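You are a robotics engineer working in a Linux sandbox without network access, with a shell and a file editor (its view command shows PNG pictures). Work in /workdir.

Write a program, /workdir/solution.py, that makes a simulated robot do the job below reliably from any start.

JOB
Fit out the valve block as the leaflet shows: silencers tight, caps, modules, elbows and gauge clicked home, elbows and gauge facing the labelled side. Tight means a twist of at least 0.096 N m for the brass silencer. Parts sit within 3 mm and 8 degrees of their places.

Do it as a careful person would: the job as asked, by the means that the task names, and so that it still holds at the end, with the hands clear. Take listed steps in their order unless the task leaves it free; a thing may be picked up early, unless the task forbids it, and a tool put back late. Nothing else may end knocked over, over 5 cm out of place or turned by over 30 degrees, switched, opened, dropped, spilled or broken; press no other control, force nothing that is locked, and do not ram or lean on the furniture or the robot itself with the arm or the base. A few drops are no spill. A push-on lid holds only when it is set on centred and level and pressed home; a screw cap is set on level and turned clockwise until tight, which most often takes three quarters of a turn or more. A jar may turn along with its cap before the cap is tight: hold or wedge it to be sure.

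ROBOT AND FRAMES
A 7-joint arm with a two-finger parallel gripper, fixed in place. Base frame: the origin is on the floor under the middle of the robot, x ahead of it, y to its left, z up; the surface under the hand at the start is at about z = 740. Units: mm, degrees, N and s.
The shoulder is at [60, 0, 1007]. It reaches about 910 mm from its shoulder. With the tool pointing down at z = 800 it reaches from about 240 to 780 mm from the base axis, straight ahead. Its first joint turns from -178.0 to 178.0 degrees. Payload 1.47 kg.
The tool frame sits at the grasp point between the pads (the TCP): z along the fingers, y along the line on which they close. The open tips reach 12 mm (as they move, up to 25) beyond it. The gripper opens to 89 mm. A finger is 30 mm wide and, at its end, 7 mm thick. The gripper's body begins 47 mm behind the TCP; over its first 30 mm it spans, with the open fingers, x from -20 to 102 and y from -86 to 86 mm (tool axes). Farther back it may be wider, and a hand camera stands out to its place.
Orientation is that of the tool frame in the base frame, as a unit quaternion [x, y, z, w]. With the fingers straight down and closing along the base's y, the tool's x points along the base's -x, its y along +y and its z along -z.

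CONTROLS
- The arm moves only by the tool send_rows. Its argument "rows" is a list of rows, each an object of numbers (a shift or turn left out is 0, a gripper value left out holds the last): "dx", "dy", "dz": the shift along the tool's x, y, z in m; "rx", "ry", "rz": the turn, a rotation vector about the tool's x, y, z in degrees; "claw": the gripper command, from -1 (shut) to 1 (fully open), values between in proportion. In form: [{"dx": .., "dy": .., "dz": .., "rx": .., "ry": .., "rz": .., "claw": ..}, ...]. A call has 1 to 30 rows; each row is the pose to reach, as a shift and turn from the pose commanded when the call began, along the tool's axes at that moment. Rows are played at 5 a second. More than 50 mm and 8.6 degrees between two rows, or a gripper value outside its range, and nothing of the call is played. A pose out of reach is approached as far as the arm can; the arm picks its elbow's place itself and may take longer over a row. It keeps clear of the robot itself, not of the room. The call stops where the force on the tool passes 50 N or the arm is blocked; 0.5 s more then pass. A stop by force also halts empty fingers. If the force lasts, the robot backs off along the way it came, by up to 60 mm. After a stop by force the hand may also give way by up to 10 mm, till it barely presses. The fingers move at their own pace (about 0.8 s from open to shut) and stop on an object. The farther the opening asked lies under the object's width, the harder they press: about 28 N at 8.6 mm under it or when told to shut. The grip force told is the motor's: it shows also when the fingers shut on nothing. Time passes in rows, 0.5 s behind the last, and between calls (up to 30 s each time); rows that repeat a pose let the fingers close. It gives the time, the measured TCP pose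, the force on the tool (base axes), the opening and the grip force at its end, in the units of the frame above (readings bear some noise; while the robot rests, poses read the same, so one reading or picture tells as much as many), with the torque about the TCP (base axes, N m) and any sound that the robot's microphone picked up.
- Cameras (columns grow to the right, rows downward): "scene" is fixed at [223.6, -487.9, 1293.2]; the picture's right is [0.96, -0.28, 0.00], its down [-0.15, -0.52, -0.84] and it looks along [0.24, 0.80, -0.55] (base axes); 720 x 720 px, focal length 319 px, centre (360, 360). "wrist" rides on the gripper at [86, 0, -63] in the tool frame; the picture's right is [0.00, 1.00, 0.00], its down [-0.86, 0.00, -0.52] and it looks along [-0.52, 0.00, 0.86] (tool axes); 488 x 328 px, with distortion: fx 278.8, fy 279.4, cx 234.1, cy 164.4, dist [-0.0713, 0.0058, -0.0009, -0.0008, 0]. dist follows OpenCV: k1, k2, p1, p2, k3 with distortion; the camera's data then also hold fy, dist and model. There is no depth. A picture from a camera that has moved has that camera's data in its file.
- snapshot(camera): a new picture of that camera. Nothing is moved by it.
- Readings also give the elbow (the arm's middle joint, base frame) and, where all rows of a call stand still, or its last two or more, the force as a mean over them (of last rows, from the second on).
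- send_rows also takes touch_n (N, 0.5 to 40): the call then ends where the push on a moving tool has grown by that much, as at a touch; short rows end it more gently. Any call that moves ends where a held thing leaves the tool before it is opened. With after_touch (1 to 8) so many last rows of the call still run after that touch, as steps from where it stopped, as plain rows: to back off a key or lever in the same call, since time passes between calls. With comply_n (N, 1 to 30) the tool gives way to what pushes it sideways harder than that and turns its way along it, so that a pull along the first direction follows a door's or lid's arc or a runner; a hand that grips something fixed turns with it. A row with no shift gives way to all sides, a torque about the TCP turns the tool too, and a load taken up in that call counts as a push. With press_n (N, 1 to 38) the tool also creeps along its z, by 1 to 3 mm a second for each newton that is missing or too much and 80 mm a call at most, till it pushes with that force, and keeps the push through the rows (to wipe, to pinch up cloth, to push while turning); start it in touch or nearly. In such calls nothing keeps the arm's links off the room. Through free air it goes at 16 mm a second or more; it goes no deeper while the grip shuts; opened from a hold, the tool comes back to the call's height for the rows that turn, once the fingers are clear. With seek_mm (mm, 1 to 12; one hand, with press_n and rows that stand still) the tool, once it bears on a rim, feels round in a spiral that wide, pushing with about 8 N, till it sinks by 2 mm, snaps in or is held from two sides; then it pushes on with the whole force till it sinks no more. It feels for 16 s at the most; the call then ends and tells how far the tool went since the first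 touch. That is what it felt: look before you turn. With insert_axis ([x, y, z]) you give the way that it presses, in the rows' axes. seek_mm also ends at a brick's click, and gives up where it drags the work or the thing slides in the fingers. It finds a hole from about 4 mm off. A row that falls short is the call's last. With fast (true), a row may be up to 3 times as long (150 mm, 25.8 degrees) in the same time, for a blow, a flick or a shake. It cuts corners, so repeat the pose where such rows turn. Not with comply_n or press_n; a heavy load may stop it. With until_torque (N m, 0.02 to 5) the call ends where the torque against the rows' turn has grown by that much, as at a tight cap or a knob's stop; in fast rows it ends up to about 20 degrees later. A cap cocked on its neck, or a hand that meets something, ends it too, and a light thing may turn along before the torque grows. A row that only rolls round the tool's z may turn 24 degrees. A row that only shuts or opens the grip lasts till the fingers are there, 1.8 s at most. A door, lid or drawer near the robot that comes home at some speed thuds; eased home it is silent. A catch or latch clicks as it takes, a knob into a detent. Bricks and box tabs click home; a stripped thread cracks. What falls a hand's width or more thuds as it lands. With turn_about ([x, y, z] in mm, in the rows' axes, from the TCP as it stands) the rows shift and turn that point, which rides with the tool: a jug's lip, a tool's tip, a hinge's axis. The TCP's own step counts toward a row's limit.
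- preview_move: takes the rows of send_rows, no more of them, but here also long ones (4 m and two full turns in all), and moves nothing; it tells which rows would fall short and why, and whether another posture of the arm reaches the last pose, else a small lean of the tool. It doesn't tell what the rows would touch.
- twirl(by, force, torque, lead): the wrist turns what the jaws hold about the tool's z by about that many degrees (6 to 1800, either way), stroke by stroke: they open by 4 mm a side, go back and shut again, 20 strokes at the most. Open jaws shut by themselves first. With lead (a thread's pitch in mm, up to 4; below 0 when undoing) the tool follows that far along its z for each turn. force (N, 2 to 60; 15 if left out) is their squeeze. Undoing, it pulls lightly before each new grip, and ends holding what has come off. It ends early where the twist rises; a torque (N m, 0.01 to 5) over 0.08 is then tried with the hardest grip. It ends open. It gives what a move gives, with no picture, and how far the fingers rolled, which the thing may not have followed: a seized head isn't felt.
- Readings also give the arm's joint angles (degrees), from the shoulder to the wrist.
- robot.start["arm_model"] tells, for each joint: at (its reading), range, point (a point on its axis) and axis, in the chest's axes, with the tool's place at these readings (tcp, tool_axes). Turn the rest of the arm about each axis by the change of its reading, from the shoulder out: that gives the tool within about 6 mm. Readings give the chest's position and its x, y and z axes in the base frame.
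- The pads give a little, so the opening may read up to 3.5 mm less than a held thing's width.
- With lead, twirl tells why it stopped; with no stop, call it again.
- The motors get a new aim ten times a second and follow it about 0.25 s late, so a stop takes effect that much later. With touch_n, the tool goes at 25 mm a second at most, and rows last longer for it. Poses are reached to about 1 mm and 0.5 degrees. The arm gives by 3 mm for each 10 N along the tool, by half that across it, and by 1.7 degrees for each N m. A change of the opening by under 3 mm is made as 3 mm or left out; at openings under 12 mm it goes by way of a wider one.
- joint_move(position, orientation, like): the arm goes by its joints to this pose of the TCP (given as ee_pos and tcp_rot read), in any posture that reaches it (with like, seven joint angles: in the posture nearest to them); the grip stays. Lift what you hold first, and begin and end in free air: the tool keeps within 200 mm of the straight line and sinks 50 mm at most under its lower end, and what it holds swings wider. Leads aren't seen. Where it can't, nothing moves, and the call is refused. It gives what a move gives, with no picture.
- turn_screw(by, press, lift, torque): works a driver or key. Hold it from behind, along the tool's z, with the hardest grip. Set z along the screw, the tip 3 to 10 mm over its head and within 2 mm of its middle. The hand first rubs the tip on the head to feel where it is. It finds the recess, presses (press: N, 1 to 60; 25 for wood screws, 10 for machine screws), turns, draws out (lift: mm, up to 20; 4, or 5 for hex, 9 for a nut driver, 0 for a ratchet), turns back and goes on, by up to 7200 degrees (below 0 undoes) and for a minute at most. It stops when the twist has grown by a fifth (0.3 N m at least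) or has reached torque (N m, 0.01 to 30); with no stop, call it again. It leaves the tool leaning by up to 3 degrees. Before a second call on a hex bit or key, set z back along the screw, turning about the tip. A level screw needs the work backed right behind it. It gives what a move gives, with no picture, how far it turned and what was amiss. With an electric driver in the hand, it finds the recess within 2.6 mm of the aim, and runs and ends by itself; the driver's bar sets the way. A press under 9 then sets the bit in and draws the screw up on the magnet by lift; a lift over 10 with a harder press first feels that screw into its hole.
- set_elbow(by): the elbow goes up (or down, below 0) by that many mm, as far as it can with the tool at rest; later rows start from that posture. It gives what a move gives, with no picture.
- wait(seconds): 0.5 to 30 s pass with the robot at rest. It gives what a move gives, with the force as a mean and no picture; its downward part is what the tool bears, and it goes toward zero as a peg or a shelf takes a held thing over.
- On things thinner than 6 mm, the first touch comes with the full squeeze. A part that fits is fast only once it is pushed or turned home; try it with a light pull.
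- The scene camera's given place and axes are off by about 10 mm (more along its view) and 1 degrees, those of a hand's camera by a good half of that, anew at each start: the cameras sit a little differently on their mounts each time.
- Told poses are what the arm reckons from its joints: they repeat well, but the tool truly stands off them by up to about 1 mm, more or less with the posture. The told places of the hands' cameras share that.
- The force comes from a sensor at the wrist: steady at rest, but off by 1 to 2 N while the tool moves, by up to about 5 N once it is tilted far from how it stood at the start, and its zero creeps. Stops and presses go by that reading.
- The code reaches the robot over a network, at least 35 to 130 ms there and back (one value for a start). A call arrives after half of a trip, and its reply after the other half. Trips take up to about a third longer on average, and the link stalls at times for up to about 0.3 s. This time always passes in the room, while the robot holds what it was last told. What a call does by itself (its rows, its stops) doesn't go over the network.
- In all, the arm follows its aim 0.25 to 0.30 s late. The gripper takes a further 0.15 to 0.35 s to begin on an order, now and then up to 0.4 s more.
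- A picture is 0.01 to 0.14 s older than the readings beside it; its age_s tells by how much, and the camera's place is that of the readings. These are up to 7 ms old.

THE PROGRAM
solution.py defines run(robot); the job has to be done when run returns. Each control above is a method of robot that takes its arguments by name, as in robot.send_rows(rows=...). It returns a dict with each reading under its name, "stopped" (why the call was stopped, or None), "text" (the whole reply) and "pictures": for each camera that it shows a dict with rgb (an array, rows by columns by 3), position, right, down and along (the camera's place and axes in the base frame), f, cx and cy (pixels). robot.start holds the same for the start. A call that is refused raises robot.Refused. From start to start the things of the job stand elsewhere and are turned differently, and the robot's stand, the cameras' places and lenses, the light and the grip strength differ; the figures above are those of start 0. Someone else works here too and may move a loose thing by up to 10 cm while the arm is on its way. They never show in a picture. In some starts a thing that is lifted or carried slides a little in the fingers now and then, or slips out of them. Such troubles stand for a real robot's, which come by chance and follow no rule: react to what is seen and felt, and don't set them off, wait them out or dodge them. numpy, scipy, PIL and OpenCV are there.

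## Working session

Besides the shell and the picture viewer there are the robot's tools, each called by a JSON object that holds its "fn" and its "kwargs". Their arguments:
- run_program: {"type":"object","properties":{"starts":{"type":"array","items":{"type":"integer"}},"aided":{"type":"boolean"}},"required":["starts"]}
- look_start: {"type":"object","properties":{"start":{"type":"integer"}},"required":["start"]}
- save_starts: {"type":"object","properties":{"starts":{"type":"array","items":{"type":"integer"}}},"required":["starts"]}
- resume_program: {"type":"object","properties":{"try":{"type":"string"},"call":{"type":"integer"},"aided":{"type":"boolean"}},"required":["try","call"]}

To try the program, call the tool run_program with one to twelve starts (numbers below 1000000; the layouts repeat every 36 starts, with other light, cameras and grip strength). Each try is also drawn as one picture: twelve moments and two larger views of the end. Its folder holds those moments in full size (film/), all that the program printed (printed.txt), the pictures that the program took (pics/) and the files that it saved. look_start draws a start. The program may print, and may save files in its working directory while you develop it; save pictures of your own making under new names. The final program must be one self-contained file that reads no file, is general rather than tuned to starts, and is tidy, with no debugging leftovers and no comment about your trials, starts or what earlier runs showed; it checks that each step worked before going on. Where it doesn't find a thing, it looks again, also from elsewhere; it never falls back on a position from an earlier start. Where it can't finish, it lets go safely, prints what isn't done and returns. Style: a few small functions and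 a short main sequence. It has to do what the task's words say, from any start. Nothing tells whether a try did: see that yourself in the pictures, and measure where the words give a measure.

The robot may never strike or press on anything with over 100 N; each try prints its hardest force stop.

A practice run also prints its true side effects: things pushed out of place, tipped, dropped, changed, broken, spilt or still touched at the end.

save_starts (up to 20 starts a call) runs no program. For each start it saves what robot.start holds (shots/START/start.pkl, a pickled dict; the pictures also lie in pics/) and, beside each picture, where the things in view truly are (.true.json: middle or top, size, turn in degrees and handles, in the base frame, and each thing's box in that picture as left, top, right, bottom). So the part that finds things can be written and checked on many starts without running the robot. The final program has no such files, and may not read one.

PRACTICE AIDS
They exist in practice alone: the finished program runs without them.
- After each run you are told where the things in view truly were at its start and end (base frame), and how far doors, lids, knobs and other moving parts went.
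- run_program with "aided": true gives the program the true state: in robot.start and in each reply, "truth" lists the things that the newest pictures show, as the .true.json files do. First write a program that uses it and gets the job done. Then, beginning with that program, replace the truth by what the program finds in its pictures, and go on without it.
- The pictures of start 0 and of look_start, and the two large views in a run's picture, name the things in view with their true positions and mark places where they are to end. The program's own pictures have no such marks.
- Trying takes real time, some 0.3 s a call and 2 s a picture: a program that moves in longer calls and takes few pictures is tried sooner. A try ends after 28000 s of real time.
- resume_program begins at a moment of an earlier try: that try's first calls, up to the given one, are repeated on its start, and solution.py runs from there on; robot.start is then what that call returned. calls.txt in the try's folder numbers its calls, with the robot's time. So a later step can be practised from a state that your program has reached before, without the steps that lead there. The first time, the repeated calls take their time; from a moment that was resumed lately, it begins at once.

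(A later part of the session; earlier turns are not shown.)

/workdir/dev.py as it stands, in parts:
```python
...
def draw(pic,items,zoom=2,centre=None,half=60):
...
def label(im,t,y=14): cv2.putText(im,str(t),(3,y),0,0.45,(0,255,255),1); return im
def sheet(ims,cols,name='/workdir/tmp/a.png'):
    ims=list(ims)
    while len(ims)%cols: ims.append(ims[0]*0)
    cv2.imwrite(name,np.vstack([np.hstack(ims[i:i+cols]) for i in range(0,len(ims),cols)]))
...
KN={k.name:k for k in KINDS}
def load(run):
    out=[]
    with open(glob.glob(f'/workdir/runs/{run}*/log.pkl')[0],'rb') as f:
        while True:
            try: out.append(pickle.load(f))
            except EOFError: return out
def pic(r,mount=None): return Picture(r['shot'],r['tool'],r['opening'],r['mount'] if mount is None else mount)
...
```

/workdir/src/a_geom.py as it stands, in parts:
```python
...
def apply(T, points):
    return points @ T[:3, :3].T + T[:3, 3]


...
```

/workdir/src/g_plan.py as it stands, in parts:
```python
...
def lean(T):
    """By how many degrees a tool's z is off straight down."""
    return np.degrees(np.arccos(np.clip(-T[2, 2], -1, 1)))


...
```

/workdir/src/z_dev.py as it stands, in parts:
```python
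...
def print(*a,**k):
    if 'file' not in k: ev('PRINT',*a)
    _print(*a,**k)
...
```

{"fn": "run_program", "kwargs": {"starts": [2,9,5,8], "aided": true}}

```text
start 2: the program ran to its end; ended at 1037 s after 609 calls; force stops 0; side effects: none; picture: runs/014_start2/film.png
truly, at the start (base frame, mm): valve coil middle [462.0, 92.0, 757.0], turned -61.0 degrees; valve coil middle [576.0, -77.0, 757.0], turned 104.0 degrees; valve coil middle [588.0, 322.0, 757.0], turned 101.0 degrees; valve coil middle [380.0, 365.0, 757.0], turned -146.0 degrees; brass silencer middle [257.0, -277.0, 749.0], turned -178.0 degrees; brass silencer middle [291.0, -387.0, 749.0], turned 126.0 degrees; coil cap middle [455.0, 272.0, 747.0], turned 59.0 degrees; coil cap middle [359.0, 119.0, 747.0], turned -9.0 degrees; coil cap middle [314.0, -29.0, 747.0], turned 26.0 degrees; coil cap middle [354.0, 61.0, 747.0], turned 26.0 degrees; indicator module middle [252.0, 156.0, 750.0], turned -55.0 degrees; indicator module middle [426.0, 163.0, 750.0], turned 64.0 degrees; indicator module middle [321.0, -85.0, 750.0], turned 138.0 degrees; indicator module middle [646.0, 127.0, 750.0], turned 66.0 degrees; air elbow middle [641.0, -386.0, 747.0], turned 44.0 degrees; air elbow middle [331.0, -218.0, 747.0], turned 111.0 degrees
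truly, at the end (base frame, mm): valve coil middle [462.0, 92.0, 757.0], turned -61.0 degrees; valve coil middle [459.0, -228.0, 793.0], turned -90.0 degrees; valve coil middle [588.0, 322.0, 757.0], turned 101.0 degrees; valve coil middle [380.0, 365.0, 757.0], turned -146.0 degrees; brass silencer middle [257.0, -277.0, 749.0], turned -178.0 degrees; brass silencer middle [410.0, -288.0, 787.0], turned 44.0 degrees; coil cap middle [455.0, 272.0, 747.0], turned 59.0 degrees; coil cap middle [359.0, 119.0, 747.0], turned -9.0 degrees; coil cap middle [314.0, -29.0, 747.0], turned 26.0 degrees; coil cap middle [474.0, -228.0, 817.0], turned 22.0 degrees; indicator module middle [252.0, 156.0, 750.0], turned -55.0 degrees; indicator module middle [426.0, 163.0, 750.0], turned 64.0 degrees; indicator module middle [442.0, -228.0, 799.0], turned -90.0 degrees; air elbow middle [641.0, -386.0, 747.0], turned 44.0 degrees; air elbow middle [396.0, -228.0, 782.0], turned -90.0 degrees; air elbow middle [528.0, -347.0, 747.0], turned -125.0 degrees
Trying again: there is no free way.
Trying again: the gauge is not where it was seen.
Trying again: the gauge has moved.
Trying again: the gauge has moved.
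Trying again: the gauge has moved.
Trying again: the gauge has moved.
Trying again: the gauge has moved.
Trying again: the gauge has moved.
Trying again: the gauge has moved.

start 9: the program ran to its end; ended at 966 s after 553 calls; force stops 0; side effects: none; picture: runs/014_start9/film.png
truly, at the start (base frame, mm): valve coil middle [184.0, 594.0, 757.0], turned 49.0 degrees; valve coil middle [34.0, 464.0, 757.0], turned 70.0 degrees; valve coil middle [151.0, 489.0, 757.0], turned -33.0 degrees; valve coil middle [530.0, 452.0, 757.0], turned 57.0 degrees; brass silencer middle [509.0, 36.0, 749.0], turned -143.0 degrees; brass silencer middle [530.0, -42.0, 749.0], turned 90.0 degrees; indicator module middle [435.0, 191.0, 750.0], turned 18.0 degrees; indicator module middle [220.0, 390.0, 750.0], turned 3.0 degrees; indicator module middle [359.0, 226.0, 750.0], turned 96.0 degrees; indicator module middle [458.0, 517.0, 750.0], turned -63.0 degrees; air elbow middle [767.0, 133.0, 747.0], turned 21.0 degrees; air elbow middle [588.0, 371.0, 747.0], turned 159.0 degrees; air elbow middle [467.0, 113.0, 747.0], turned 127.0 degrees; air elbow middle [634.0, 319.0, 747.0], turned -1.0 degrees; pressure gauge middle [700.0, -151.0, 750.0], turned -20.0 degrees; leaflet middle [735.0, 463.0, 873.0], turned -51.0 degrees
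truly, at the end (base frame, mm): valve coil middle [184.0, 594.0, 757.0], turned 49.0 degrees; valve coil middle [34.0, 464.0, 757.0], turned 70.0 degrees; valve coil middle [151.0, 489.0, 757.0], turned -33.0 degrees; valve coil middle [556.0, 234.0, 793.0], turned -45.0 degrees; brass silencer middle [509.0, 36.0, 749.0], turned -143.0 degrees; brass silencer middle [564.0, 157.0, 787.0], turned 80.0 degrees; indicator module middle [544.0, 222.0, 799.0], turned 135.0 degrees; indicator module middle [220.0, 390.0, 750.0], turned 3.0 degrees; indicator module middle [359.0, 226.0, 750.0], turned 96.0 degrees; indicator module middle [458.0, 517.0, 750.0], turned -63.0 degrees; air elbow middle [767.0, 133.0, 747.0], turned 21.0 degrees; air elbow middle [512.0, 190.0, 782.0], turned -44.0 degrees; air elbow middle [634.0, 319.0, 747.0], turned -1.0 degrees; pressure gauge middle [802.0, 210.0, 750.0], turned -141.0 degrees
Trying again: the coil is not where it was seen.
Trying again: the arm fell short of its aim.
Trying again: no view of the place can be had.
Trying again: no view of the place can be had.
Trying again: no view of the place can be had.
Trying again: no view of the place can be had.
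Trying again: the gauge is not where it was seen.
Trying again: the gauge is not where it was seen.
Trying again: the gauge is not where it was seen.
Trying again: the gauge is not where it was seen.
Trying again: the gauge is not where it was seen.

start 5: the program ran to its end; ended at 1676 s after 1100 calls; force stops 2, the hardest at 50 N; side effects: none; picture: runs/014_start5/film.png
truly, at the start (base frame, mm): valve coil middle [299.0, 714.0, 757.0], turned -170.0 degrees; valve coil middle [610.0, 666.0, 757.0], turned 126.0 degrees; valve coil middle [615.0, 574.0, 757.0], turned -70.0 degrees; valve coil middle [568.0, 476.0, 757.0], turned -81.0 degrees; brass silencer middle [700.0, 21.0, 749.0], turned 86.0 degrees; brass silencer middle [672.0, -30.0, 749.0], turned 133.0 degrees; coil cap middle [620.0, 372.0, 747.0], turned -35.0 degrees; coil cap middle [401.0, 709.0, 747.0], turned 48.0 degrees; coil cap middle [373.0, 137.0, 747.0], turned 122.0 degrees; coil cap middle [302.0, 442.0, 747.0], turned -172.0 degrees; indicator module middle [389.0, 607.0, 750.0], turned -91.0 degrees; indicator module middle [376.0, 495.0, 750.0], turned 46.0 degrees; indicator module middle [378.0, 265.0, 750.0], turned 106.0 degrees; indicator module middle [335.0, 337.0, 750.0], turned -171.0 degrees; air elbow middle [563.0, 174.0, 747.0], turned 124.0 degrees; air elbow middle [330.0, -203.0, 747.0], turned -20.0 degrees
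truly, at the end (base frame, mm): valve coil middle [299.0, 714.0, 757.0], turned -170.0 degrees; valve coil middle [610.0, 666.0, 757.0], turned 126.0 degrees; valve coil middle [615.0, 574.0, 757.0], turned -70.0 degrees; valve coil middle [509.0, 172.0, 793.0], turned -90.0 degrees; brass silencer middle [460.0, 112.0, 787.0], turned -84.0 degrees; coil cap middle [620.0, 372.0, 747.0], turned -35.0 degrees; coil cap middle [401.0, 709.0, 747.0], turned 48.0 degrees; coil cap middle [524.0, 172.0, 817.0], turned 151.0 degrees; coil cap middle [302.0, 442.0, 747.0], turned -172.0 degrees; indicator module middle [389.0, 607.0, 750.0], turned -91.0 degrees; indicator module middle [376.0, 495.0, 750.0], turned 46.0 degrees; indicator module middle [492.0, 172.0, 799.0], turned 0.0 degrees; indicator module middle [335.0, 337.0, 750.0], turned -171.0 degrees; air elbow middle [563.0, 174.0, 747.0], turned 124.0 degrees; air elbow middle [330.0, -203.0, 747.0], turned -20.0 degrees; air elbow middle [446.0, 171.0, 782.0], turned -85.0 degrees
Trying again: the arm was stopped: stopped in row 1: the force on the tool passed its limit at 50 N (the readings are from after the stop); the commanded pose is now the measured one.
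Trying again: the silencer has moved.
Trying again: the silencer is not where it was seen.
Trying again: the silencer does not go in.
Trying again: the arm was stopped: stopped in row 1: the force on the tool passed its limit at 50 N (the readings are from after the stop); the commanded pose is now the measured one.
Trying again: the elbow does not go in.
Trying again: the elbow does not go in.
Trying again: the gauge does not go in.
Trying again: the gauge is not where it was seen.
Trying again: the fingers did not close on the gauge as planned.
Trying again: the fingers did not close on the gauge as planned.
Trying again: the fingers did not close on the gauge as planned.
Trying again: the fingers did not close on the gauge as planned.
Trying again: the fingers did not close on the gauge as planned.
Trying again: the fingers did not close on the gauge as planned.
Trying again: the fingers did not close on the gauge as planned.
Trying again: the fingers did not close on the gauge as planned.

start 8: the program ran to its end; ended at 982 s after 631 calls; force stops 0; side effects: none; picture: runs/014_start8/film.png
truly, at the start (base frame, mm): valve coil middle [684.0, 283.0, 757.0], turned -148.0 degrees; valve coil middle [438.0, 294.0, 757.0], turned 173.0 degrees; valve coil middle [505.0, 20.0, 757.0], turned -100.0 degrees; valve coil middle [753.0, 167.0, 757.0], turned 29.0 degrees; brass silencer middle [503.0, -305.0, 749.0], turned -46.0 degrees; brass silencer middle [540.0, -96.0, 749.0], turned -59.0 degrees; coil cap middle [562.0, 257.0, 747.0], turned 135.0 degrees; coil cap middle [590.0, 204.0, 747.0], turned -96.0 degrees; coil cap middle [719.0, -63.0, 747.0], turned -81.0 degrees; coil cap middle [563.0, 394.0, 747.0], turned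 -125.0 degrees; indicator module middle [752.0, 91.0, 750.0], turned 9.0 degrees; indicator module middle [478.0, -41.0, 750.0], turned -168.0 degrees; indicator module middle [682.0, 126.0, 750.0], turned 34.0 degrees; indicator module middle [511.0, -156.0, 750.0], turned 175.0 degrees; air elbow middle [561.0, -222.0, 747.0], turned -96.0 degrees; air elbow middle [776.0, -82.0, 747.0], turned 148.0 degrees
truly, at the end (base frame, mm): valve coil middle [684.0, 283.0, 757.0], turned -148.0 degrees; valve coil middle [438.0, 294.0, 757.0], turned 173.0 degrees; valve coil middle [659.0, -178.0, 793.0], turned -90.0 degrees; valve coil middle [753.0, 167.0, 757.0], turned 29.0 degrees; brass silencer middle [610.0, -238.0, 787.0], turned 159.0 degrees; brass silencer middle [540.0, -96.0, 749.0], turned -59.0 degrees; coil cap middle [562.0, 257.0, 747.0], turned 135.0 degrees; coil cap middle [590.0, 204.0, 747.0], turned -96.0 degrees; coil cap middle [674.0, -178.0, 817.0], turned -28.0 degrees; coil cap middle [563.0, 394.0, 747.0], turned -125.0 degrees; indicator module middle [752.0, 91.0, 750.0], turned 9.0 degrees; indicator module middle [478.0, -41.0, 750.0], turned -168.0 degrees; indicator module middle [682.0, 126.0, 750.0], turned 34.0 degrees; indicator module middle [643.0, -177.0, 799.0], turned 90.0 degrees; air elbow middle [560.0, -221.0, 747.0], turned -96.0 degrees; air elbow middle [776.0, -82.0, 747.0], turned 148.0 degrees
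Trying again: the module is not where it was seen.
Trying again: the elbow does not go in.
The elbow is not home yet.
Trying again: the gauge is not where it was seen.
Trying again: the gauge is not where it was seen.
Trying again: the gauge is not where it was seen.
Trying again: the gauge is not where it was seen.
Trying again: the gauge is not where it was seen.
Trying again: the gauge is not where it was seen.
Trying again: the gauge is not where it was seen.
Trying again: the gauge is not where it was seen.
Trying again: the gauge is not where it was seen.
Trying again: the gauge is not where it was seen.
```

```bash
cd /workdir; cut -c1-170 runs/014_start2/events.txt | head -75; grep -h twirl runs/014_start*/trace.txt | cut -c1-700
```

```text
52 p9 calibrate (array([ 439.93, -150.23,  775.02]), np.float64(-90.02), array([ 0.83, -2.25,  3.14]))
130 p21 survey [2, 4, 4, 4, 4, 3]
153 p23 inspect silencer [ 291.5 -387.6  748.9] up [ 0.    1.   -0.05] yaw 127
153 p23 best cost 32 w16.4 open 30 sure 1 lean 33 60 goal [138.  -30.   -2.5] [  0.  -0. 120.] (0s)
163 p24 grasp [ 248.8 -163.7  -24.9] [  35.4 -109.8 -104.4] w16.6
172 p25 check_grip [ 0.39 -0.15  0.39] [ 0. -1. -0.]
175 p25 lower True [137.8 -30.   -3.7] [  0.   -0.2 120.3] w16.6
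178 p25 best cost 6 w16.4 open 30 sure 1 lean 0 0 goal [138. -30.  -8.] [  0.   -0.  120.3] (0s)
190 p25 grasp [137.9 -29.8  -3.6] [ -0.1   0.1 120.3] w16.9
192 p25 push [4.4 3. ] False [137.9 -29.8  -3.6] [ -0.1   0.1 120.3] w16.9
284 p25 screw True [137.6 -29.2  -7.1] [  -0.3   -0.1 -173.2] w25.2
303 p27 occupant [ 0.   -0.18  0.5 ] [ -1.2   0.  -15.9]
303 p27 fit ======== silencer True
319 p29 inspect coil [576.2 -77.7 757.1] up [-0. -0.  1.] yaw 104
319 p29 best cost 1 w28.0 open 42 sure 1 lean 0 0 goal [78. 34.  1.] [0. 0. 0.] (0s)
329 p30 grasp [-69.  121.2 -34.8] [  -0.4    0.1 -166.1] w28.1
337 p31 check_grip [ 0.24 -0.12  0.32] [ 0.1  0.1 -0.1]
347 p31 lower True [78.2 34.7  1. ] [ 0. -0.  0.] w28.1
350 p31 push [3. 6.] False [78.2 34.7  1. ] [ 0. -0.  0.] w28.1
368 p33 occupant [ 0.22 -0.97 -1.12] [-1.3 -0.1 -0.1]
368 p33 fit ======== coil True
387 p35 inspect cap [314.5 -29.5 747.1] up [-0.  0.  1.] yaw -87
387 p35 best cost 7 w17.5 open 32 sure 1 lean 0 0 goal [78. 34. 35.] [-0.  0. 90.] (3s)
392 p35 PRINT Trying again: there is no free way.
410 p37 inspect cap [354.2  61.1 747.1] up [-0.  0.  1.] yaw -84
410 p37 best cost 7 w17.5 open 32 sure 1 lean 0 0 goal [78. 34. 35.] [0. 0. 0.] (1s)
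420 p38 grasp [-209.7  -85.8  -35. ] [-0.1 -0.1  2.5] w17.6
424 p39 check_grip [ 0.03 -0.06  0.03] [-0.   5.2  0. ]
428 p39 lower True [78.7 34.8 40.4] [ 0.3 -0.2 -0. ] w17.6
434 p39 push [ 9.4 36. ] True [79.2 34.8 35. ] [ 0.2 -0.2 -0. ] w17.6
453 p41 occupant [-0.18  0.21 -1.61] [1.3 0.3 3.3]
453 p41 fit ======== cap True
469 p43 inspect module [320.4 -85.4 750. ] up [-0.  1. -0.] yaw -132
469 p43 best None (0s)
469 p43 best None (0s)
469 p43 best cost 19 w20.0 open 34 sure 1 lean 0 0 goal [ 240. -157.  -25.] [90.  0.  0.] (1s)
481 p44 grasp [ -55.3 -109.5  -25.1] [ 85.7 -32.3 -32.3] w20.2
485 p45 check_grip [ 0.22 -0.16  0.23] [-0.  -0.3  0. ]
491 p45 push [2 5] False [ 240.5 -156.5  -24.8] [89.9 -0.3 -0. ] w20.2
491 p45 lower False [ 240.5 -156.5  -24.8] [89.9 -0.3 -0. ] w20.2
506 p47 inspect module [ 269.4 -390.8  750. ] up [ 0.  1. -0.] yaw -91
506 p47 best None (0s)
506 p47 best cost 35 w20.0 open 34 sure 1 lean 30 60 goal [ 240.  -170.   -34.9] [-0.  0.  0.] (1s)
516 p48 grasp [ 240.2 -158.8  -24.9] [90.   0.6  0.6] w20.2
523 p49 check_grip [ 1.96 -0.09  2.09] [-0.  10.6 -0. ]
528 p49 push [2 5] False [ 239.8 -169.5  -31.1] [ 0.2 -0.1  0.1] w20.2
528 p49 lower False [ 239.8 -169.5  -31.1] [ 0.2 -0.1  0.1] w20.2
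549 p51 inspect module [ 276.6 -389.9  753.1] up [-0.  0.  1.] yaw -3
549 p51 best cost 1 w20.0 open 34 sure 1 lean 0 0 goal [78.  2. 10.] [0. 0. 0.] (0s)
565 p52 grasp [ 239.8 -162.1  -34.9] [ 0.1 -0.1 90.2] w20.2
572 p53 check_grip [ 0.11 -0.02  0.12] [ 0.   0.5 -0. ]
582 p53 push [2 9] False [78.2  2.5 15.2] [0.1 0.1 0.2] w20.2
583 p53 lower True [78.1  2.4 15.3] [0.1 0.1 0.2] w20.2
590 p53 push [ 9.3 36. ] True [78.3  2.6 10.8] [0.2 0.1 0.2] w20.2
605 p55 occupant [0.31 0.24 0.32] [-0.1  0.5 89.4]
605 p55 fit ======== module True
621 p57 inspect elbow [ 331.6 -217.5  747. ] up [1. 0. 0.] yaw 129
621 p57 best cost 46 w27.7 open 42 sure 1 lean 35 55 goal [ 78.  -37.   -7.4] [  0.   0. -45.] (1s)
631 p58 grasp [  80.7 -123.1  -28.3] [-54.  -77.7 -54. ] w27.7
638 p59 check_grip [ 0.19 -0.31  0.18] [ 0.1 -1.  -0.1]
645 p59 push [2 9] False [ 77.9 -36.8  -4.8] [ -0.   -0.1 -45.1] w27.7
646 p59 lower True [ 77.9 -37.1  -8.4] [ -0.   -0.1 -45.1] w27.7
648 p59 best cost 1 w27.7 open 42 sure 1 lean 0 0 goal [ 78.  -37.  -11.4] [0. 0. 0.] (0s)
660 p59 grasp [ 77.7 -37.3  -8.3] [ -0.    0.  -45.2] w27.7
672 p59 push [ 7.1 36. ] True [ 78.1 -37.  -10. ] [-0.2  0.  -0.1] w27.7
685 p61 occupant [0.12 0.07 0.36] [ 0.2 -0.2 -0.2]
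685 p61 fit ======== elbow True
694 p62 PRINT Trying again: the gauge is not where it was seen.
708 p64 inspect gauge [ 673.1 -603.5  750.1] up [ 0. -1. -0.] yaw -68
708 p64 best None (0s)
708 p64 best None (0s)
708 p64 best cost 48 w61.0 open 75 sure 0 lean 60 60 goal [ 270.5 -170.   -25. ] [-69.3 -69.3  69.3] (5s)
721 p65 PRINT Trying again: the gauge has moved.
741 p67 inspect gauge [ 672.9 -603.2  750.1] up [ 0. -1. -0.] yaw -68
741 p67 best None (0s)
244.6 p25 g twirl {'by': 900, 'force': 25, 'torque': 0.13, 'lead': 1.5} [410.3, -288.5, 813.4] F [0.1, 0.2, -0.1] T [-0.03, 0.01, -0.01] w 25.2 0.0  ['fingers rolled: 900.0', 'strokes: 6']
283.8 p25 g twirl {'by': 900, 'force': 25, 'torque': 0.13, 'lead': 1.5} [410.8, -288.0, 812.1] F [0.1, 0.1, -0.1] T [-0.03, 0.01, -0.02] w 25.2 0.1 the twist at the wrist rose to the torque asked for ['fingers rolled: 479.0', 'strokes: 5', 'stopped: the twist at the wrist rose to the torque asked for']
647.0 p48 g twirl {'by': 900, 'force': 25, 'torque': 0.13, 'lead': 1.5} [459.2, 112.4, 812.2] F [-0.4, -0.1, -1.1] T [0.03, -0.06, 0.0] w 25.6 0.0  ['stops so far: 2, the hardest at 50 N', 'fingers rolled: 900.0', 'strokes: 7']
694.9 p48 g twirl {'by': 900, 'force': 25, 'torque': 0.13, 'lead': 1.5} [459.1, 112.0, 811.1] F [-0.1, 0.0, -1.4] T [0.01, 0.0, 0.01] w 25.2 0.1 the twist at the wrist rose to the torque asked for ['stops so far: 2, the hardest at 50 N', 'fingers rolled: 534.0', 'strokes: 6', 'stopped: the twist at the wrist rose to the torque asked for']
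275.4 p25 g twirl {'by': 900, 'force': 25, 'torque': 0.13, 'lead': 1.5} [609.9, -237.7, 814.6] F [-0.2, 0.0, -0.1] T [-0.01, 0.01, -0.01] w 25.2 0.0  ['fingers rolled: 900.0', 'strokes: 7']
323.0 p25 g twirl {'by': 900, 'force': 25, 'torque': 0.13, 'lead': 1.5} [609.8, -237.6, 813.2] F [0.1, 0.2, -0.5] T [-0.03, 0.04, -0.02] w 25.2 0.0 the twist at the wrist rose to the torque asked for ['fingers rolled: 535.0', 'strokes: 6', 'stopped: the twist at the wrist rose to the torque asked for']
270.2 p25 g twirl {'by': 900, 'force': 25, 'torque': 0.13, 'lead': 1.5} [564.3, 157.0, 815.0] F [0.2, -0.1, -0.3] T [-0.01, 0.0, 0.01] w 25.2 0.1  ['fingers rolled: 900.0', 'strokes: 6']
317.9 p25 g twirl {'by': 900, 'force': 25, 'torque': 0.13, 'lead': 1.5} [564.6, 157.0, 812.8] F [0.2, -0.2, -0.2] T [0.0, 0.03, 0.01] w 25.2 0.0 the twist at the wrist rose to the torque asked for ['fingers rolled: 529.0', 'strokes: 6', 'stopped: the twist at the wrist rose to the torque asked for']
```

```bash
cd /workdir; cut -c1-150 runs/014_start5/events.txt | head -48; grep -n -B4 -A3 "passed its limit" runs/014_start5/trace.txt | cut -c1-200 | head -20
```

```text
64 p9 calibrate (array([489.61, 250.6 , 773.64]), np.float64(-90.02), array([-2.  , -1.44,  1.36]))
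150 p21 survey [2, 3, 4, 4, 4, 3]
170 p23 inspect silencer [672.2 -29.1 747.5] up [ 0.    1.   -0.05] yaw 132
170 p23 best None (0s)
170 p23 best cost 10 w16.4 open 30 sure 1 lean 3 3 goal [400.  149.  -25.2] [92.9  0.   0. ] (1s)
181 p24 grasp [292.7 168.  -25. ] [  41.8 -104.6  -99.8] w16.8
187 p25 check_grip [0.44 0.4  0.37] [0.  0.4 0.1]
194 p25 push [2 5] False [400.4 149.4 -25.2] [93.  -0.4 -0.1] w16.8
194 p25 lower False [400.4 149.4 -25.2] [93.  -0.4 -0.1] w16.8
213 p27 inspect silencer [ 620.  -148.7  747.5] up [-0.    1.   -0.05] yaw -90
213 p27 best cost 32 w16.4 open 30 sure 1 lean 33 60 goal [138.  -30.   -2.5] [  0.  -0. 180.] (0s)
227 p28 grasp [399.7 149.3 -24.1] [92.9 -0.5 -0.3] w16.3
239 p29 check_grip [0.21 0.25 0.21] [-0.   7.9  0. ]
244 p29 PRINT Trying again: the arm was stopped: stopped in row 1: the force on the tool passed its limit at 50 N (the readings are from after the sto
261 p29 lower True [399.9 148.9 -19.9] [101.4  -0.5  -0.2] w16.3
280 p31 inspect silencer [699.9  21.8 747.5] up [-0.    1.   -0.05] yaw 86
280 p31 best None (0s)
280 p31 best cost 25 w35.1 open 49 sure 0 lean 0 0 goal [240.  149.  -25.2] [92.9  0.   0. ] (7s)
292 p32 PRINT Trying again: the silencer has moved.
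305 p33 PRINT Trying again: the silencer is not where it was seen.
321 p35 inspect silencer [ 621.4 -147.8  747.5] up [-0.    1.   -0.05] yaw -90
321 p35 best cost 35 w16.4 open 30 sure 1 lean 38 55 goal [138.  -30.   -2.5] [ -0.  -0. 120.] (0s)
333 p36 grasp [398.6 148.8 -25.1] [92.9 -0.6 -0.4] w16.3
344 p37 check_grip [1.6  0.2  1.57] [-0.  16.8 -0. ]
352 p37 push [2 9] False [137.5 -29.3   3.1] [  0.1   0.1 119.9] w16.3
352 p37 lower False [137.5 -29.3   3.1] [  0.1   0.1 119.9] w16.3
359 p37 push [2 9] False [136.3 -30.    3. ] [  0.1   0.1 119.8] w16.3
359 p37 lower False [136.3 -30.    3. ] [  0.1   0.1 119.8] w16.3
366 p37 push [2 9] False [139.3 -29.4   2.9] [  0.2  -0.1 119.9] w16.3
366 p37 lower False [139.3 -29.4   2.9] [  0.2  -0.1 119.9] w16.3
373 p37 push [2 9] False [138.1 -32.    2.9] [  0.2  -0.  120. ] w16.3
373 p37 lower False [138.1 -32.    2.9] [  0.2  -0.  120. ] w16.3
380 p37 push [2 9] False [136.6 -29.3   2.8] [  0.2  -0.  120. ] w16.3
380 p37 lower False [136.6 -29.3   2.8] [  0.2  -0.  120. ] w16.3
387 p37 push [2 9] False [134.4 -31.3   2.5] [  0.1   0.1 119.8] w16.3
387 p37 lower False [134.4 -31.3   2.5] [  0.1   0.1 119.8] w16.3
394 p37 push [2 9] False [140.8 -28.6   2.4] [  0.1  -0.1 119.9] w16.3
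394 p37 lower False [140.8 -28.6   2.4] [  0.1  -0.1 119.9] w16.3
395 p37 PRINT Trying again: the silencer does not go in.
409 p37 lower True [398.9 147.8 -32.8] [76.2 -0.5 -0.2] w16.3
432 p39 inspect silencer [698.3 -61.7 747.5] up [ 0.    1.   -0.05] yaw 88
432 p39 best None (0s)
432 p39 best cost 28 w38.5 open 53 sure 0 lean 0 0 goal [240.  149.  -25.2] [92.9  0.   0. ] (5s)
448 p40 grasp [312.9 189.9 -25.2] [  1.6 129.7 123.4] w38.4
462 p40 push [2 5] False [239.9 149.3 -25. ] [92.9 -0.2 -0. ] w38.4
462 p40 lower False [239.9 149.3 -25. ] [92.9 -0.2 -0. ] w38.4
476 p42 inspect silencer [619.5  11.3 747.5] up [ 0.    1.   -0.05] yaw -91
476 p42 best cost 35 w16.4 open 30 sure 1 lean 33 60 goal [138.  -30.   -2.5] [  0.  -0. 180.] (0s)
109-240.1 p29 reach send_rows {'n': 2, 'last': [20.8, -0.2, 9.9, 0.0, -7.9, -0.0]} [435.4, 112.6, 808.4] F [0.2, -0.7, -1.5] T [0.02, -0.16, 0.09] w 16.3 28.2  
110-240.9 p29 reach send_rows {'n': 1, 'last': [0.0, 0.0, -0.0, 0.0, 0.0, 0.0]} [435.3, 112.5, 808.2] F [0.1, -0.8, -1.7] T [0.03, -0.2, 0.1] w 16.3 27.6  
111-242.3 p29 shift send_rows {'touch_n': 4, 'n': 6, 'last': [7.9, 0.0, 3.2, 0.0, 0.0, 0.0]} [435.5, 111.9, 809.0] F [0.6, -1.1, -0.1] T [0.06, 0.0, 0.18] w 16.3 28.2 stopped in row 3: the force on th
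112-243.7 p29 shift send_rows {'n': 1, 'last': [1.2, 0.0, 0.5, 0.0, 0.0, 0.0]} [433.8, 111.5, 805.1] F [-0.1, -1.1, -1.8] T [0.04, -0.24, 0.15] w 16.3 28.0  
113:244.3 p29 push send_rows {'n': 1, 'last': [3.0, -0.9, -0.5, 0.0, 0.0, 0.0]} [434.0, 111.6, 805.6] F [-0.1, -1.8, 3.2] T [-0.01, -0.3, 0.07] w 16.3 27.8 stopped in row 1: the force on the tool pass
114-245.8 p29 travel send_rows {'n': 3, 'last': [-28.4, -0.1, -12.3, 0.0, 0.0, 0.0]} [433.3, 111.8, 835.1] F [-0.1, -0.7, -1.8] T [0.02, -0.21, 0.08] w 16.3 27.8  ['stops so far: 1, the hardest at 50 
115-246.8 p29 travel joint_move {'dq': [0, 0, 0, 0, 0, 0, 0]} [451.9, 120.1, 890.5] F [0.0, -0.5, -1.7] T [0.01, -0.21, 0.07] w 16.3 28.0  ['stops so far: 1, the hardest at 50 N']
116-248.5 p29 travel joint_move {'dq': [3, 0, -3, 0, 0, 1, 0]} [450.3, 40.1, 846.4] F [0.3, -0.7, -1.4] T [-0.01, -0.1, 0.06] w 16.3 27.6  ['stops so far: 1, the hardest at 50 N']
--
279-499.8 p43 travel joint_move {'dq': [-3, 0, 3, 0, 0, 0, 0]} [436.5, 113.3, 830.8] F [0.2, -1.1, -1.8] T [0.09, -0.2, 0.16] w 16.3 28.2  ['stops so far: 1, the hardest at 50 N']
280-501.0 p44 reach send_rows {'n': 2, 'last': [20.4, -0.2, 10.1, -0.0, -6.6, -0.0]} [435.0, 112.3, 808.6] F [0.0, -1.3, -2.2] T [0.06, -0.26, 0.17] w 16.3 27.7  ['stops so far: 1, the hardest at 50 N
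281-501.9 p44 reach send_rows {'n': 1, 'last': [0.0, 0.0, 0.0, -0.0, 0.0, 0.0]} [435.1, 112.6, 808.7] F [0.1, -1.2, -2.1] T [0.05, -0.25, 0.17] w 16.3 27.6  ['stops so far: 1, the hardest at 50 N']
282-503.4 p44 shift send_rows {'touch_n': 4, 'n': 6, 'last': [7.8, 0.0, 3.4, 0.0, 0.0, 0.0]} [434.7, 112.1, 804.3] F [-3.0, -1.9, -0.1] T [0.1, -0.31, 0.25] w 16.3 28.1 stopped in row 5: the force on 
283:504.6 p44 shift send_rows {'n': 1, 'last': [1.2, 0.0, 0.5, 0.0, 0.0, 0.0]} [433.8, 112.0, 804.5] F [-0.3, -2.1, 3.2] T [0.03, -0.43, 0.13] w 16.1 27.9 stopped in row 1: the force on the tool passe
284-505.9 p44 travel send_rows {'n': 3, 'last': [-29.3, -0.2, -12.8, 0.0, 0.0, 0.0]} [433.3, 112.1, 835.3] F [0.6, -1.2, -2.2] T [0.06, -0.25, 0.15] w 16.1 28.7  ['stops so far: 2, the hardest at 50 N
285-507.0 p44 travel joint_move {'dq': [0, 0, 0, 0, 0, 0, 0]} [462.6, 123.9, 942.5] F [0.3, -1.1, -2.4] T [0.03, -0.33, 0.15] w 16.1 27.8  ['stops so far: 2, the hardest at 50 N']
286-508.6 p44 travel joint_move {'dq': [3, 0, -3, 0, 0, 0, 0]} [450.8, 78.6, 872.1] F [-0.3, -1.3, -2.0] T [0.04, -0.23, 0.15] w 16.1 27.9  ['stops so far: 2, the hardest at 50 N']
```

```bash
cd /workdir; cat > tmp/c3.py <<'E'
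exec(open('/workdir/dev.py').read())
import sys
ims=[]
for run,n in (('014_start5',28),('014_start5',36),('014_start2',48),('014_start2',38)):
    r=load(run)[n]; p=pic(r); k=KN[r['held']]
    T=r['tool']@r['hold']; c=apply(T,k.shape.centre)
    ims.append(label(draw(p,[(k.shape,T)],2.5,c,75),(run,n)))
    ims.append(draw(p,[],2.5,c,75))
sheet(ims[::2]+ims[1::2],4)
E
python3 tmp/c3.py
```

```text
(no output)
```

View /workdir/tmp/a.png

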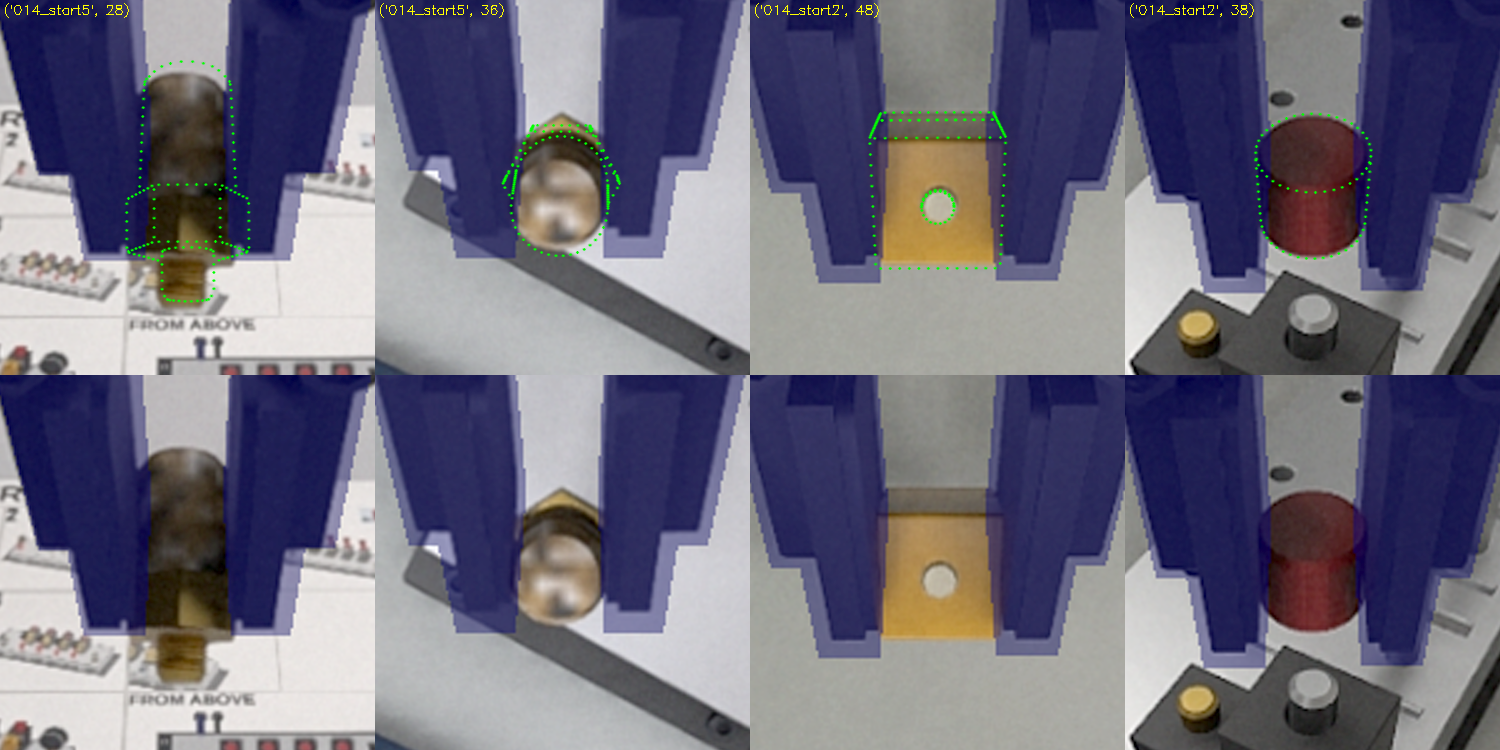

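```bash
cd /workdir; cat > tmp/c4.py <<'E'
exec(open('/workdir/dev.py').read())
import sys
for run in sys.argv[1:]:
  for n,r in enumerate(load(run)):
    if r['held'] and r['truth']:
        k=KN[r['held']]; c=apply(r['tool']@r['hold'],k.shape.centre)
        th=r['truth']['things'] if isinstance(r['truth'],dict) else r['truth']
        t=min(th,key=lambda t:np.linalg.norm(np.array(t['centre'])-c))
        d=np.array(t['centre'])-c
        print(run,n,k.name,r['where'][-3:-1],t['name'][:14],'d',d.round(1),'tool',(r['tool'][:3,:3].T@d).round(1),'lean %.0f'%lean(r['tool']))
E
python3 tmp/c4.py 014_start2 014_start5 014_start8 014_start9; python3 -c "
exec(open('/workdir/dev.py').read())
print(load('014_start2')[30]['truth'][:2] if isinstance(load('014_start2')[30]['truth'],list) else load('014_start2')[30]['truth'])" | cut -c1-900
```

```text
014_start2 24 silencer ['carry', 'g'] brass silencer d [ 0.3 -0.4  0.4] tool [-0.6  0.1  0.3] lean 60
014_start2 30 coil ['carry', 'g'] valve coil d [-0.7  0.6 -0.1] tool [-0.7 -0.6  0.1] lean 0
014_start2 38 cap ['carry', 'g'] coil cap d [-1.1  0.9 -0.4] tool [-1.3  0.5  0.4] lean 0
014_start2 44 module ['carry', 'g'] indicator modu d [-0.   0.4  0.1] tool [-0.  -0.4 -0.1] lean 0
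014_start2 48 module ['carry', 'g'] indicator modu d [-0.1  0.2 -2.4] tool [-2.1  0.2  1.3] lean 60
014_start2 52 module ['carry', 'g'] indicator modu d [0.  0.3 0.6] tool [ 0.  -0.3 -0.6] lean 0
014_start2 58 elbow ['carry', 'g'] air elbow d [ 0.3 -0.5  0.4] tool [-0.3 -0.6 -0.3] lean 55
014_start2 89 gauge ['carry', 'g'] coil cap d [  2.2  56.2 -30.9] tool [ 24.7 -56.3  18.5] lean 50
014_start5 24 silencer ['carry', 'g'] brass silencer d [ 0.9 -1.   1.6] tool [ 0.9  1.  -1.6] lean 3
014_start5 28 silencer ['carry', 'g'] brass silencer d [1.3 0.3 0.9] tool [-1.4  0.3  0.7] lean 60
014_start5 36 silencer ['carry', 'g'] brass silencer d [ 0.5  0.7 -0.9] tool [-1.  -0.7  0.2] lean 55
014_start5 43 silencer ['carry', 'g'] brass silencer d [-0.5 -0.3  0.9] tool [-0.5 -0.3 -0.8] lean 60
014_start5 47 silencer ['carry', 'g'] brass silencer d [ 1.7 -0.   1.2] tool [ 0.   0.  -2.1] lean 55
014_start5 53 coil ['carry', 'g'] valve coil d [-0.4  0.3  1. ] tool [-0.4 -0.3 -1. ] lean 0
014_start5 59 cap ['carry', 'g'] coil cap d [-0.8 -1.3  0.8] tool [-1.4  0.3 -0.8] lean 0
014_start5 65 module ['carry', 'g'] indicator modu d [ 0.4  0.4 -1.9] tool [-1.8 -0.4  0.6] lean 60
014_start5 69 module ['carry', 'g'] indicator modu d [0.4 0.  1.4] tool [ 0.4 -0.  -1.4] lean 0
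014_start5 75 elbow ['carry', 'g'] indicator modu d [ 46.2  -0.4 -42.9] tool [ 21.9 -46.3  36.8] lean 30
014_start5 79 elbow ['carry', 'g'] indicator modu d [ 46.4  -0.2 -42.7] tool [ 21.7 -46.4  36.8] lean 30
014_start5 83 elbow ['carry', 'g'] indicator modu d [ 45.9  -0.3 -43.3] tool [ 21.7 -45.9  37.4] lean 30
014_start5 89 gauge ['carry', 'g'] brass silencer d [   2.  -139.4  -24.3] tool [  67.9 -121.9   24. ] lean 0
014_start5 93 gauge ['carry', 'g'] coil cap d [  2.6  55.4 -21. ] tool [ 12.6 -55.5  16.8] lean 30
014_start5 98 gauge ['carry', 'g'] coil cap d [  2.2  55.4 -20.9] tool [ 12.1 -55.5  17. ] lean 30
014_start8 24 silencer ['carry', 'g'] brass silencer d [-1.1 -1.7 -0.6] tool [ 1.6  0.1 -1.5] lean 60
014_start8 30 coil ['carry', 'g'] valve coil d [-0.7 -0.   0.2] tool [-0.7  0.  -0.2] lean 0
014_start8 36 cap ['carry', 'g'] coil cap d [-0.1 -0.6  1.1] tool [-0.6  0.2 -1.1] lean 0
014_start8 42 module ['carry', 'g'] indicator modu d [-0.4  0.4 -4.3] tool [-3.9  0.4  1.7] lean 60
014_start8 47 module ['carry', 'g'] indicator modu d [ 0.2 -0.2 -1. ] tool [0.2 0.2 1. ] lean 0
014_start8 53 elbow ['carry', 'g'] air elbow d [ 0.3 -0.9 -0.2] tool [ 0.9 -0.3 -0.3] lean 35
014_start8 57 elbow ['carry', 'g'] indicator modu d [ 47.1  -0.9 -43.8] tool [ 22.8 -47.1  37.4] lean 30
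014_start9 24 silencer ['carry', 'g'] brass silencer d [-0.2  0.7 -0.2] tool [-0.3 -0.6 -0.2] lean 60
014_start9 32 coil ['carry', 'g'] valve coil d [-0.1 -0.5 -0.1] tool [-0.3 -0.4  0.2] lean 15
014_start9 38 cap ['carry', 'g'] coil cap d [ 0.4  0.3 -0.2] tool [-0.2  0.4  0.2] lean 0
014_start9 44 module ['carry', 'g'] indicator modu d [0.5 0.3 0.3] tool [-0.5  0.3 -0.3] lean 0
014_start9 48 module ['carry', 'g'] indicator modu d [ 0.2  0.6 -2.9] tool [-2.7 -0.5  1.1] lean 60
014_start9 52 module ['carry', 'g'] indicator modu d [0.1 0.4 0.1] tool [ 0.3 -0.2 -0.1] lean 0
014_start9 58 elbow ['carry', 'g'] air elbow d [-1.6 -0.6 -0.2] tool [-1.6  0.6  0.2] lean 0
014_start9 62 elbow ['carry', 'g'] indicator modu d [ 34.4  27.4 -42.6] tool [-23.4  34.3  44.9] lean 60
014_start9 68 gauge ['carry', 'g'] coil cap d [-37.6  41.4 -14.9] tool [-33.2 -30.2  36.5] lean 30
[{'name': 'valve coil', 'centre': [462.0, 92.0, 757.0], 'size': [28.0, 60.0, 34.0], 'yaw': -61.0, 'tilt': 0, 'foot_top_z': [740.0, 774.0]}, {'name': 'valve coil', 'centre': [458.0, -228.0, 861.0], 'size': [28.0, 60.0, 34.0], 'yaw': -90.0, 'tilt': 0, 'foot_top_z': [844.0, 878.0]}]
```

```bash
cd /workdir; grep -v "push \[2 9" runs/014_start5/events.txt | sed -n '/module True/,$p' | cut -c1-150 | head -75
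```

```text
990 p72 fit ======== module True
1011 p74 inspect elbow [383.6  92.6 745.6] up [ 1.  0. -0.] yaw -16
1011 p74 best cost 32 w27.7 open 42 sure 1 lean 60 30 goal [ 78.  -37.   -7.4] [0. 0. 0.] (1s)
1031 p75 grasp [ 140.1 -113.3  -27.9] [-125.4   -3.6 -125.4] w27.6
1040 p76 check_grip [0.16 0.4  0.15] [ -0. -15.   0.]
1048 p76 lower False [ 78.1 -36.9   1.1] [ 0.1 -0.   0.1] w27.6
1056 p76 lower False [ 77.2 -37.    0.7] [0.2 0.1 0.3] w27.6
1063 p76 lower False [ 81.4 -36.7   1.4] [ 0.1 -0.1  0.1] w27.6
1071 p76 lower False [ 78.8 -38.3   1.2] [0.1 0.2 0.2] w27.6
1078 p76 lower False [ 79.7 -36.2   1.5] [-0.  -0.   0.2] w27.6
1086 p76 lower False [ 76.6 -36.8   0.6] [0.2 0.1 0.1] w27.6
1094 p76 lower False [ 81.6 -36.9   1.4] [ 0.1 -0.1  0.1] w27.6
1094 p76 PRINT Trying again: the elbow does not go in.
1109 p76 lower True [ 140.1 -112.6  -32.1] [-108.    -3.  -140.4] w27.6
1129 p78 inspect elbow [384.4  92.6 745.6] up [ 1.  0. -0.] yaw -12
1129 p78 best cost 34 w27.7 open 42 sure 1 lean 60 30 goal [ 78.  -37.   -7.4] [0. 0. 0.] (0s)
1148 p79 grasp [ 140.  -112.1  -28.1] [-125.5   -3.5 -125.5] w27.6
1157 p80 check_grip [-0.03  0.21 -0.04] [ -0.1 -21.7   0.1]
1166 p80 lower False [ 77.9 -36.6   1.2] [ 0.1  0.1 -0.2] w27.6
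1173 p80 lower False [ 76.8 -36.8   1.1] [ 0.1  0.1 -0.2] w27.6
1180 p80 lower False [ 80.1 -36.2   1.3] [ 0.1  0.1 -0.2] w27.6
1188 p80 lower False [ 79.3 -38.    1.3] [-0.1  0.1 -0.1] w27.6
1195 p80 lower False [ 79.3 -34.8   1.2] [ 0.1  0.1 -0.2] w27.6
1203 p80 lower False [ 75.4 -36.5   0.6] [-0.   0.3 -0. ] w27.6
1210 p80 lower False [ 81.  -36.4   1.1] [ 0.1  0.1 -0.2] w27.6
1211 p80 PRINT Trying again: the elbow does not go in.
1227 p80 lower True [ 141.4 -111.6  -34.4] [ -99.8   -3.  -146.3] w27.6
1247 p82 inspect elbow [602.6 -53.8 745.6] up [ 1.  0. -0.] yaw 116
1247 p82 best cost 34 w27.7 open 42 sure 1 lean 60 30 goal [ 78.  -37.   -7.4] [0. 0. 0.] (0s)
1262 p83 grasp [324.1 112.5 -27.9] [-17.7 -88.8 -17.6] w27.6
1270 p84 check_grip [1.23 0.37 1.29] [-0.   5.7 -0. ]
1278 p84 lower False [ 79.7 -37.2   0.3] [ 0.  -0.1  0.1] w27.6
1286 p84 lower False [ 78.1 -36.8   0.5] [0.  0.1 0. ] w27.6
1294 p84 lower False [ 81.1 -37.1  -0.5] [0.1 0.1 0.2] w27.6
1302 p84 lower True [ 80.2 -37.7  -7.8] [-0.   0.   0.2] w27.6
1305 p84 best cost 3 w27.7 open 36 sure 1 lean 0 0 goal [ 78.  -37.  -11.4] [0. 0. 0.] (0s)
1316 p84 grasp [ 78.  -37.   -7.8] [0.1 0.  0. ] w28.1
1326 p84 push [ 7.6 36. ] True [ 78.1 -37.3  -9.8] [0.1 0.3 0.1] w27.6
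1341 p86 occupant [0.23 0.34 0.28] [-0.1 -0.1  4.6]
1341 p86 fit ======== elbow True
1362 p88 inspect gauge [635.2  79.8 748.7] up [-0.  1. -0.] yaw 111
1362 p88 best None (0s)
1362 p88 best cost 11 w40.0 open 54 sure 1 lean 0 0 goal [244.7 156.4 -24.9] [87.7 23.5 23.5] (1s)
1377 p89 grasp [182.1 116.8 -25. ] [  21.1 -115.9 -115.9] w40.0
1383 p90 check_grip [0.57 0.42 0.7 ] [-0.   1.5  0.1]
1390 p90 push [2 5] False [245.1 157.2 -25.1] [87.7 23.6 23.4] w40.0
1390 p90 lower False [245.1 157.2 -25.1] [87.7 23.6 23.4] w40.0
1412 p92 inspect gauge [621.3  -9.2 748.7] up [-0.  1. -0.] yaw -60
1412 p92 best cost 21 w40.0 open 54 sure 1 lean 60 30 goal [134.   32.   -7.4] [0. 0. 0.] (0s)
1430 p93 grasp [245.4 158.4 -24.7] [87.8 23.3 23.3] w40.0
1439 p94 check_grip [1.56 0.33 1.56] [ 0.  14.8  0. ]
1448 p94 lower False [134.   32.3  -1. ] [ 0.  -0.  -0.1] w40.0
1456 p94 lower False [134.1  30.8  -1.2] [ 0.  -0.  -0.1] w40.0
1464 p94 lower False [134.4  34.7  -1.8] [ 0.1 -0.  -0.1] w40.0
1472 p94 lower False [135.5  34.3  -1.5] [ 0.1 -0.  -0.1] w40.0
1480 p94 lower False [132.1  33.6  -1.5] [ 0.  -0.  -0.1] w40.0
1488 p94 lower False [133.7  31.   -1.2] [ 0.  -0.  -0.1] w40.0
1497 p94 lower False [133.7  37.4  -2.4] [ 0.1 -0.  -0.1] w40.0
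1498 p94 PRINT Trying again: the gauge does not go in.
1511 p94 lower True [244.9 159.6 -15.8] [102.1  27.6  21. ] w40.0
1521 p95 PRINT Trying again: the gauge is not where it was seen.
1535 p97 inspect gauge [621.7  -9.4 748.7] up [-0.  1. -0.] yaw -60
1535 p97 best cost 22 w40.0 open 54 sure 1 lean 60 30 goal [134.   32.   -7.4] [0. 0. 0.] (0s)
1554 p98 grasp [245.4 158.8 -24.8] [87.7 24.  23.5] w40.0
1562 p99 check_grip [0.97 0.42 0.98] [-0.1  6.5  0. ]
1571 p99 lower False [134.3  32.3  -0.4] [ 0.1  0.1 -0.1] w40.0
1579 p99 lower False [133.6  31.1   0.1] [ 0.1  0.1 -0.1] w40.0
1586 p99 lower True [134.4  34.4  -8.6] [-0.  0. -0.] w40.0
1589 p99 best cost 0 w40.0 open 54 sure 1 lean 0 0 goal [134.   32.  -11.4] [-0.  0.  0.] (0s)
1600 p99 PRINT Trying again: the fingers did not close on the gauge as planned.
1601 p99 best cost 0 w40.0 open 54 sure 1 lean 0 0 goal [134.   32.  -11.4] [-0.  0.  0.] (0s)
1610 p99 PRINT Trying again: the fingers did not close on the gauge as planned.
1612 p99 best cost 0 w40.0 open 54 sure 1 lean 0 0 goal [134.   32.  -11.4] [-0.  0.  0.] (0s)
1621 p99 PRINT Trying again: the fingers did not close on the gauge as planned.
1623 p99 best cost 0 w40.0 open 54 sure 1 lean 0 0 goal [134.   32.  -11.4] [-0.  0.  0.] (0s)
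```

```bash
cd /workdir; grep -v "push \[2 9" runs/014_start8/events.txt | sed -n '/module True/,$p' | cut -c1-150 | head -32;  grep -v "push \[2 9" runs/014_start9/events.txt | sed -n '/elbow True/,$p' | cut -c1-150 | head -32
```

```text
625 p50 fit ======== module True
643 p52 inspect elbow [ 559.8 -221.1  746.3] up [ 1.  0. -0.] yaw -145
643 p52 best cost 35 w27.7 open 42 sure 1 lean 55 35 goal [ 78.  -37.   -7.4] [0. 0. 0.] (1s)
662 p53 grasp [117.  -60.1 -28. ] [ 65.3 -71.7  65.2] w27.8
672 p54 check_grip [-0.06  0.19 -0.06] [ -0.  -23.2   0. ]
681 p54 lower False [ 78.2 -36.6   1.1] [0.1 0.  0.1] w27.8
688 p54 lower False [ 76.  -36.4   0.6] [0.2 0.1 0.1] w27.8
697 p54 lower False [ 79.3 -36.6   1.1] [0.2 0.1 0.1] w27.8
705 p54 lower False [ 77.6 -38.6   1.2] [0.2 0.1 0.1] w27.8
713 p54 lower False [ 77.8 -35.5   1.1] [0.1 0.  0.1] w27.8
721 p54 lower False [ 74.7 -36.8  -0.2] [0.1 0.  0.1] w27.8
729 p54 lower False [ 81.1 -38.6   1.1] [0.2 0.1 0.1] w27.8
730 p54 PRINT Trying again: the elbow does not go in.
748 p54 lower True [116.9 -61.8 -34.9] [ 48.9 -53.7  73.9] w27.8
766 p56 inspect elbow [ 497.6 -215.1  746.3] up [ 1.  0. -0.] yaw -55
766 p56 best cost 32 w27.7 open 42 sure 1 lean 60 30 goal [ 78.  -37.   -7.4] [0. 0. 0.] (0s)
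784 p57 grasp [  97.8 -147.3  -27.9] [126.3  -2.5 126.3] w27.8
790 p58 check_grip [0.12 0.26 0.13] [-0.  -7.6  0. ]
799 p58 lower False [ 78.5 -36.9   0.6] [0.2 0.  0. ] w27.8
803 p58 lower True [ 76.2 -36.8  -6.7] [0.2 0.1 0. ] w27.8
805 p58 best cost 3 w27.7 open 36 sure 1 lean 0 0 goal [ 78.  -37.  -11.4] [0. 0. 0.] (0s)
816 p58 grasp [ 78.  -36.9  -6.7] [-0.2 -0.  -0.2] w28.1
828 p58 push [ 8.7 36. ] True [ 78.  -36.4  -9.8] [ 0.3 -0.2 -0.2] w27.8
843 p60 occupant [0.11 0.51 0.54] [  0.4  -0.1 -10.2]
843 p60 PRINT The elbow is not home yet.
843 p60 best cost 1 w27.7 open 42 sure 1 lean 0 0 goal [ 78.  -37.  -11.4] [0. 0. 0.] (0s)
855 p60 grasp [ 78.2 -36.8 -10.9] [ -0.1   0.  -10.3] w27.8
866 p60 push [ 4.8 36. ] True [ 77.8 -36.4 -10.7] [ 0.1 -0.3 -0.2] w27.8
880 p62 occupant [0.36 0.57 0.42] [ 0.3 -0.1 -2. ]
880 p62 fit ======== elbow True
890 p63 PRINT Trying again: the gauge is not where it was seen.
900 p64 PRINT Trying again: the gauge is not where it was seen.
831 p65 fit ======== elbow True
852 p67 inspect gauge [ 699.9 -150.5  749.7] up [ 0.  1. -0.] yaw -20
852 p67 best cost 27 w40.0 open 54 sure 1 lean 60 30 goal [134.   32.   -7.4] [ -0.   0. -60.] (1s)
875 p68 grasp [ 439.  -124.2  -24.8] [88.4 20.2 19.9] w40.0
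883 p69 check_grip [1.12 0.37 1.14] [-0.1  7.4  0.1]
885 p69 PRINT Trying again: the arm fell short of its aim.
893 p69 PRINT Trying again: no view of the place can be had.
898 p69 PRINT Trying again: no view of the place can be had.
903 p69 PRINT Trying again: no view of the place can be had.
909 p69 PRINT Trying again: no view of the place can be had.
919 p70 PRINT Trying again: the gauge is not where it was seen.
928 p71 PRINT Trying again: the gauge is not where it was seen.
941 p72 PRINT Trying again: the gauge is not where it was seen.
945 p73 survey [1, 3, 3, 3, 3, 1]
951 p74 PRINT Trying again: the gauge is not where it was seen.
957 p75 survey [1, 3, 3, 3, 3, 1]
964 p76 PRINT Trying again: the gauge is not where it was seen.
966 p76 fit ======== gauge False
```

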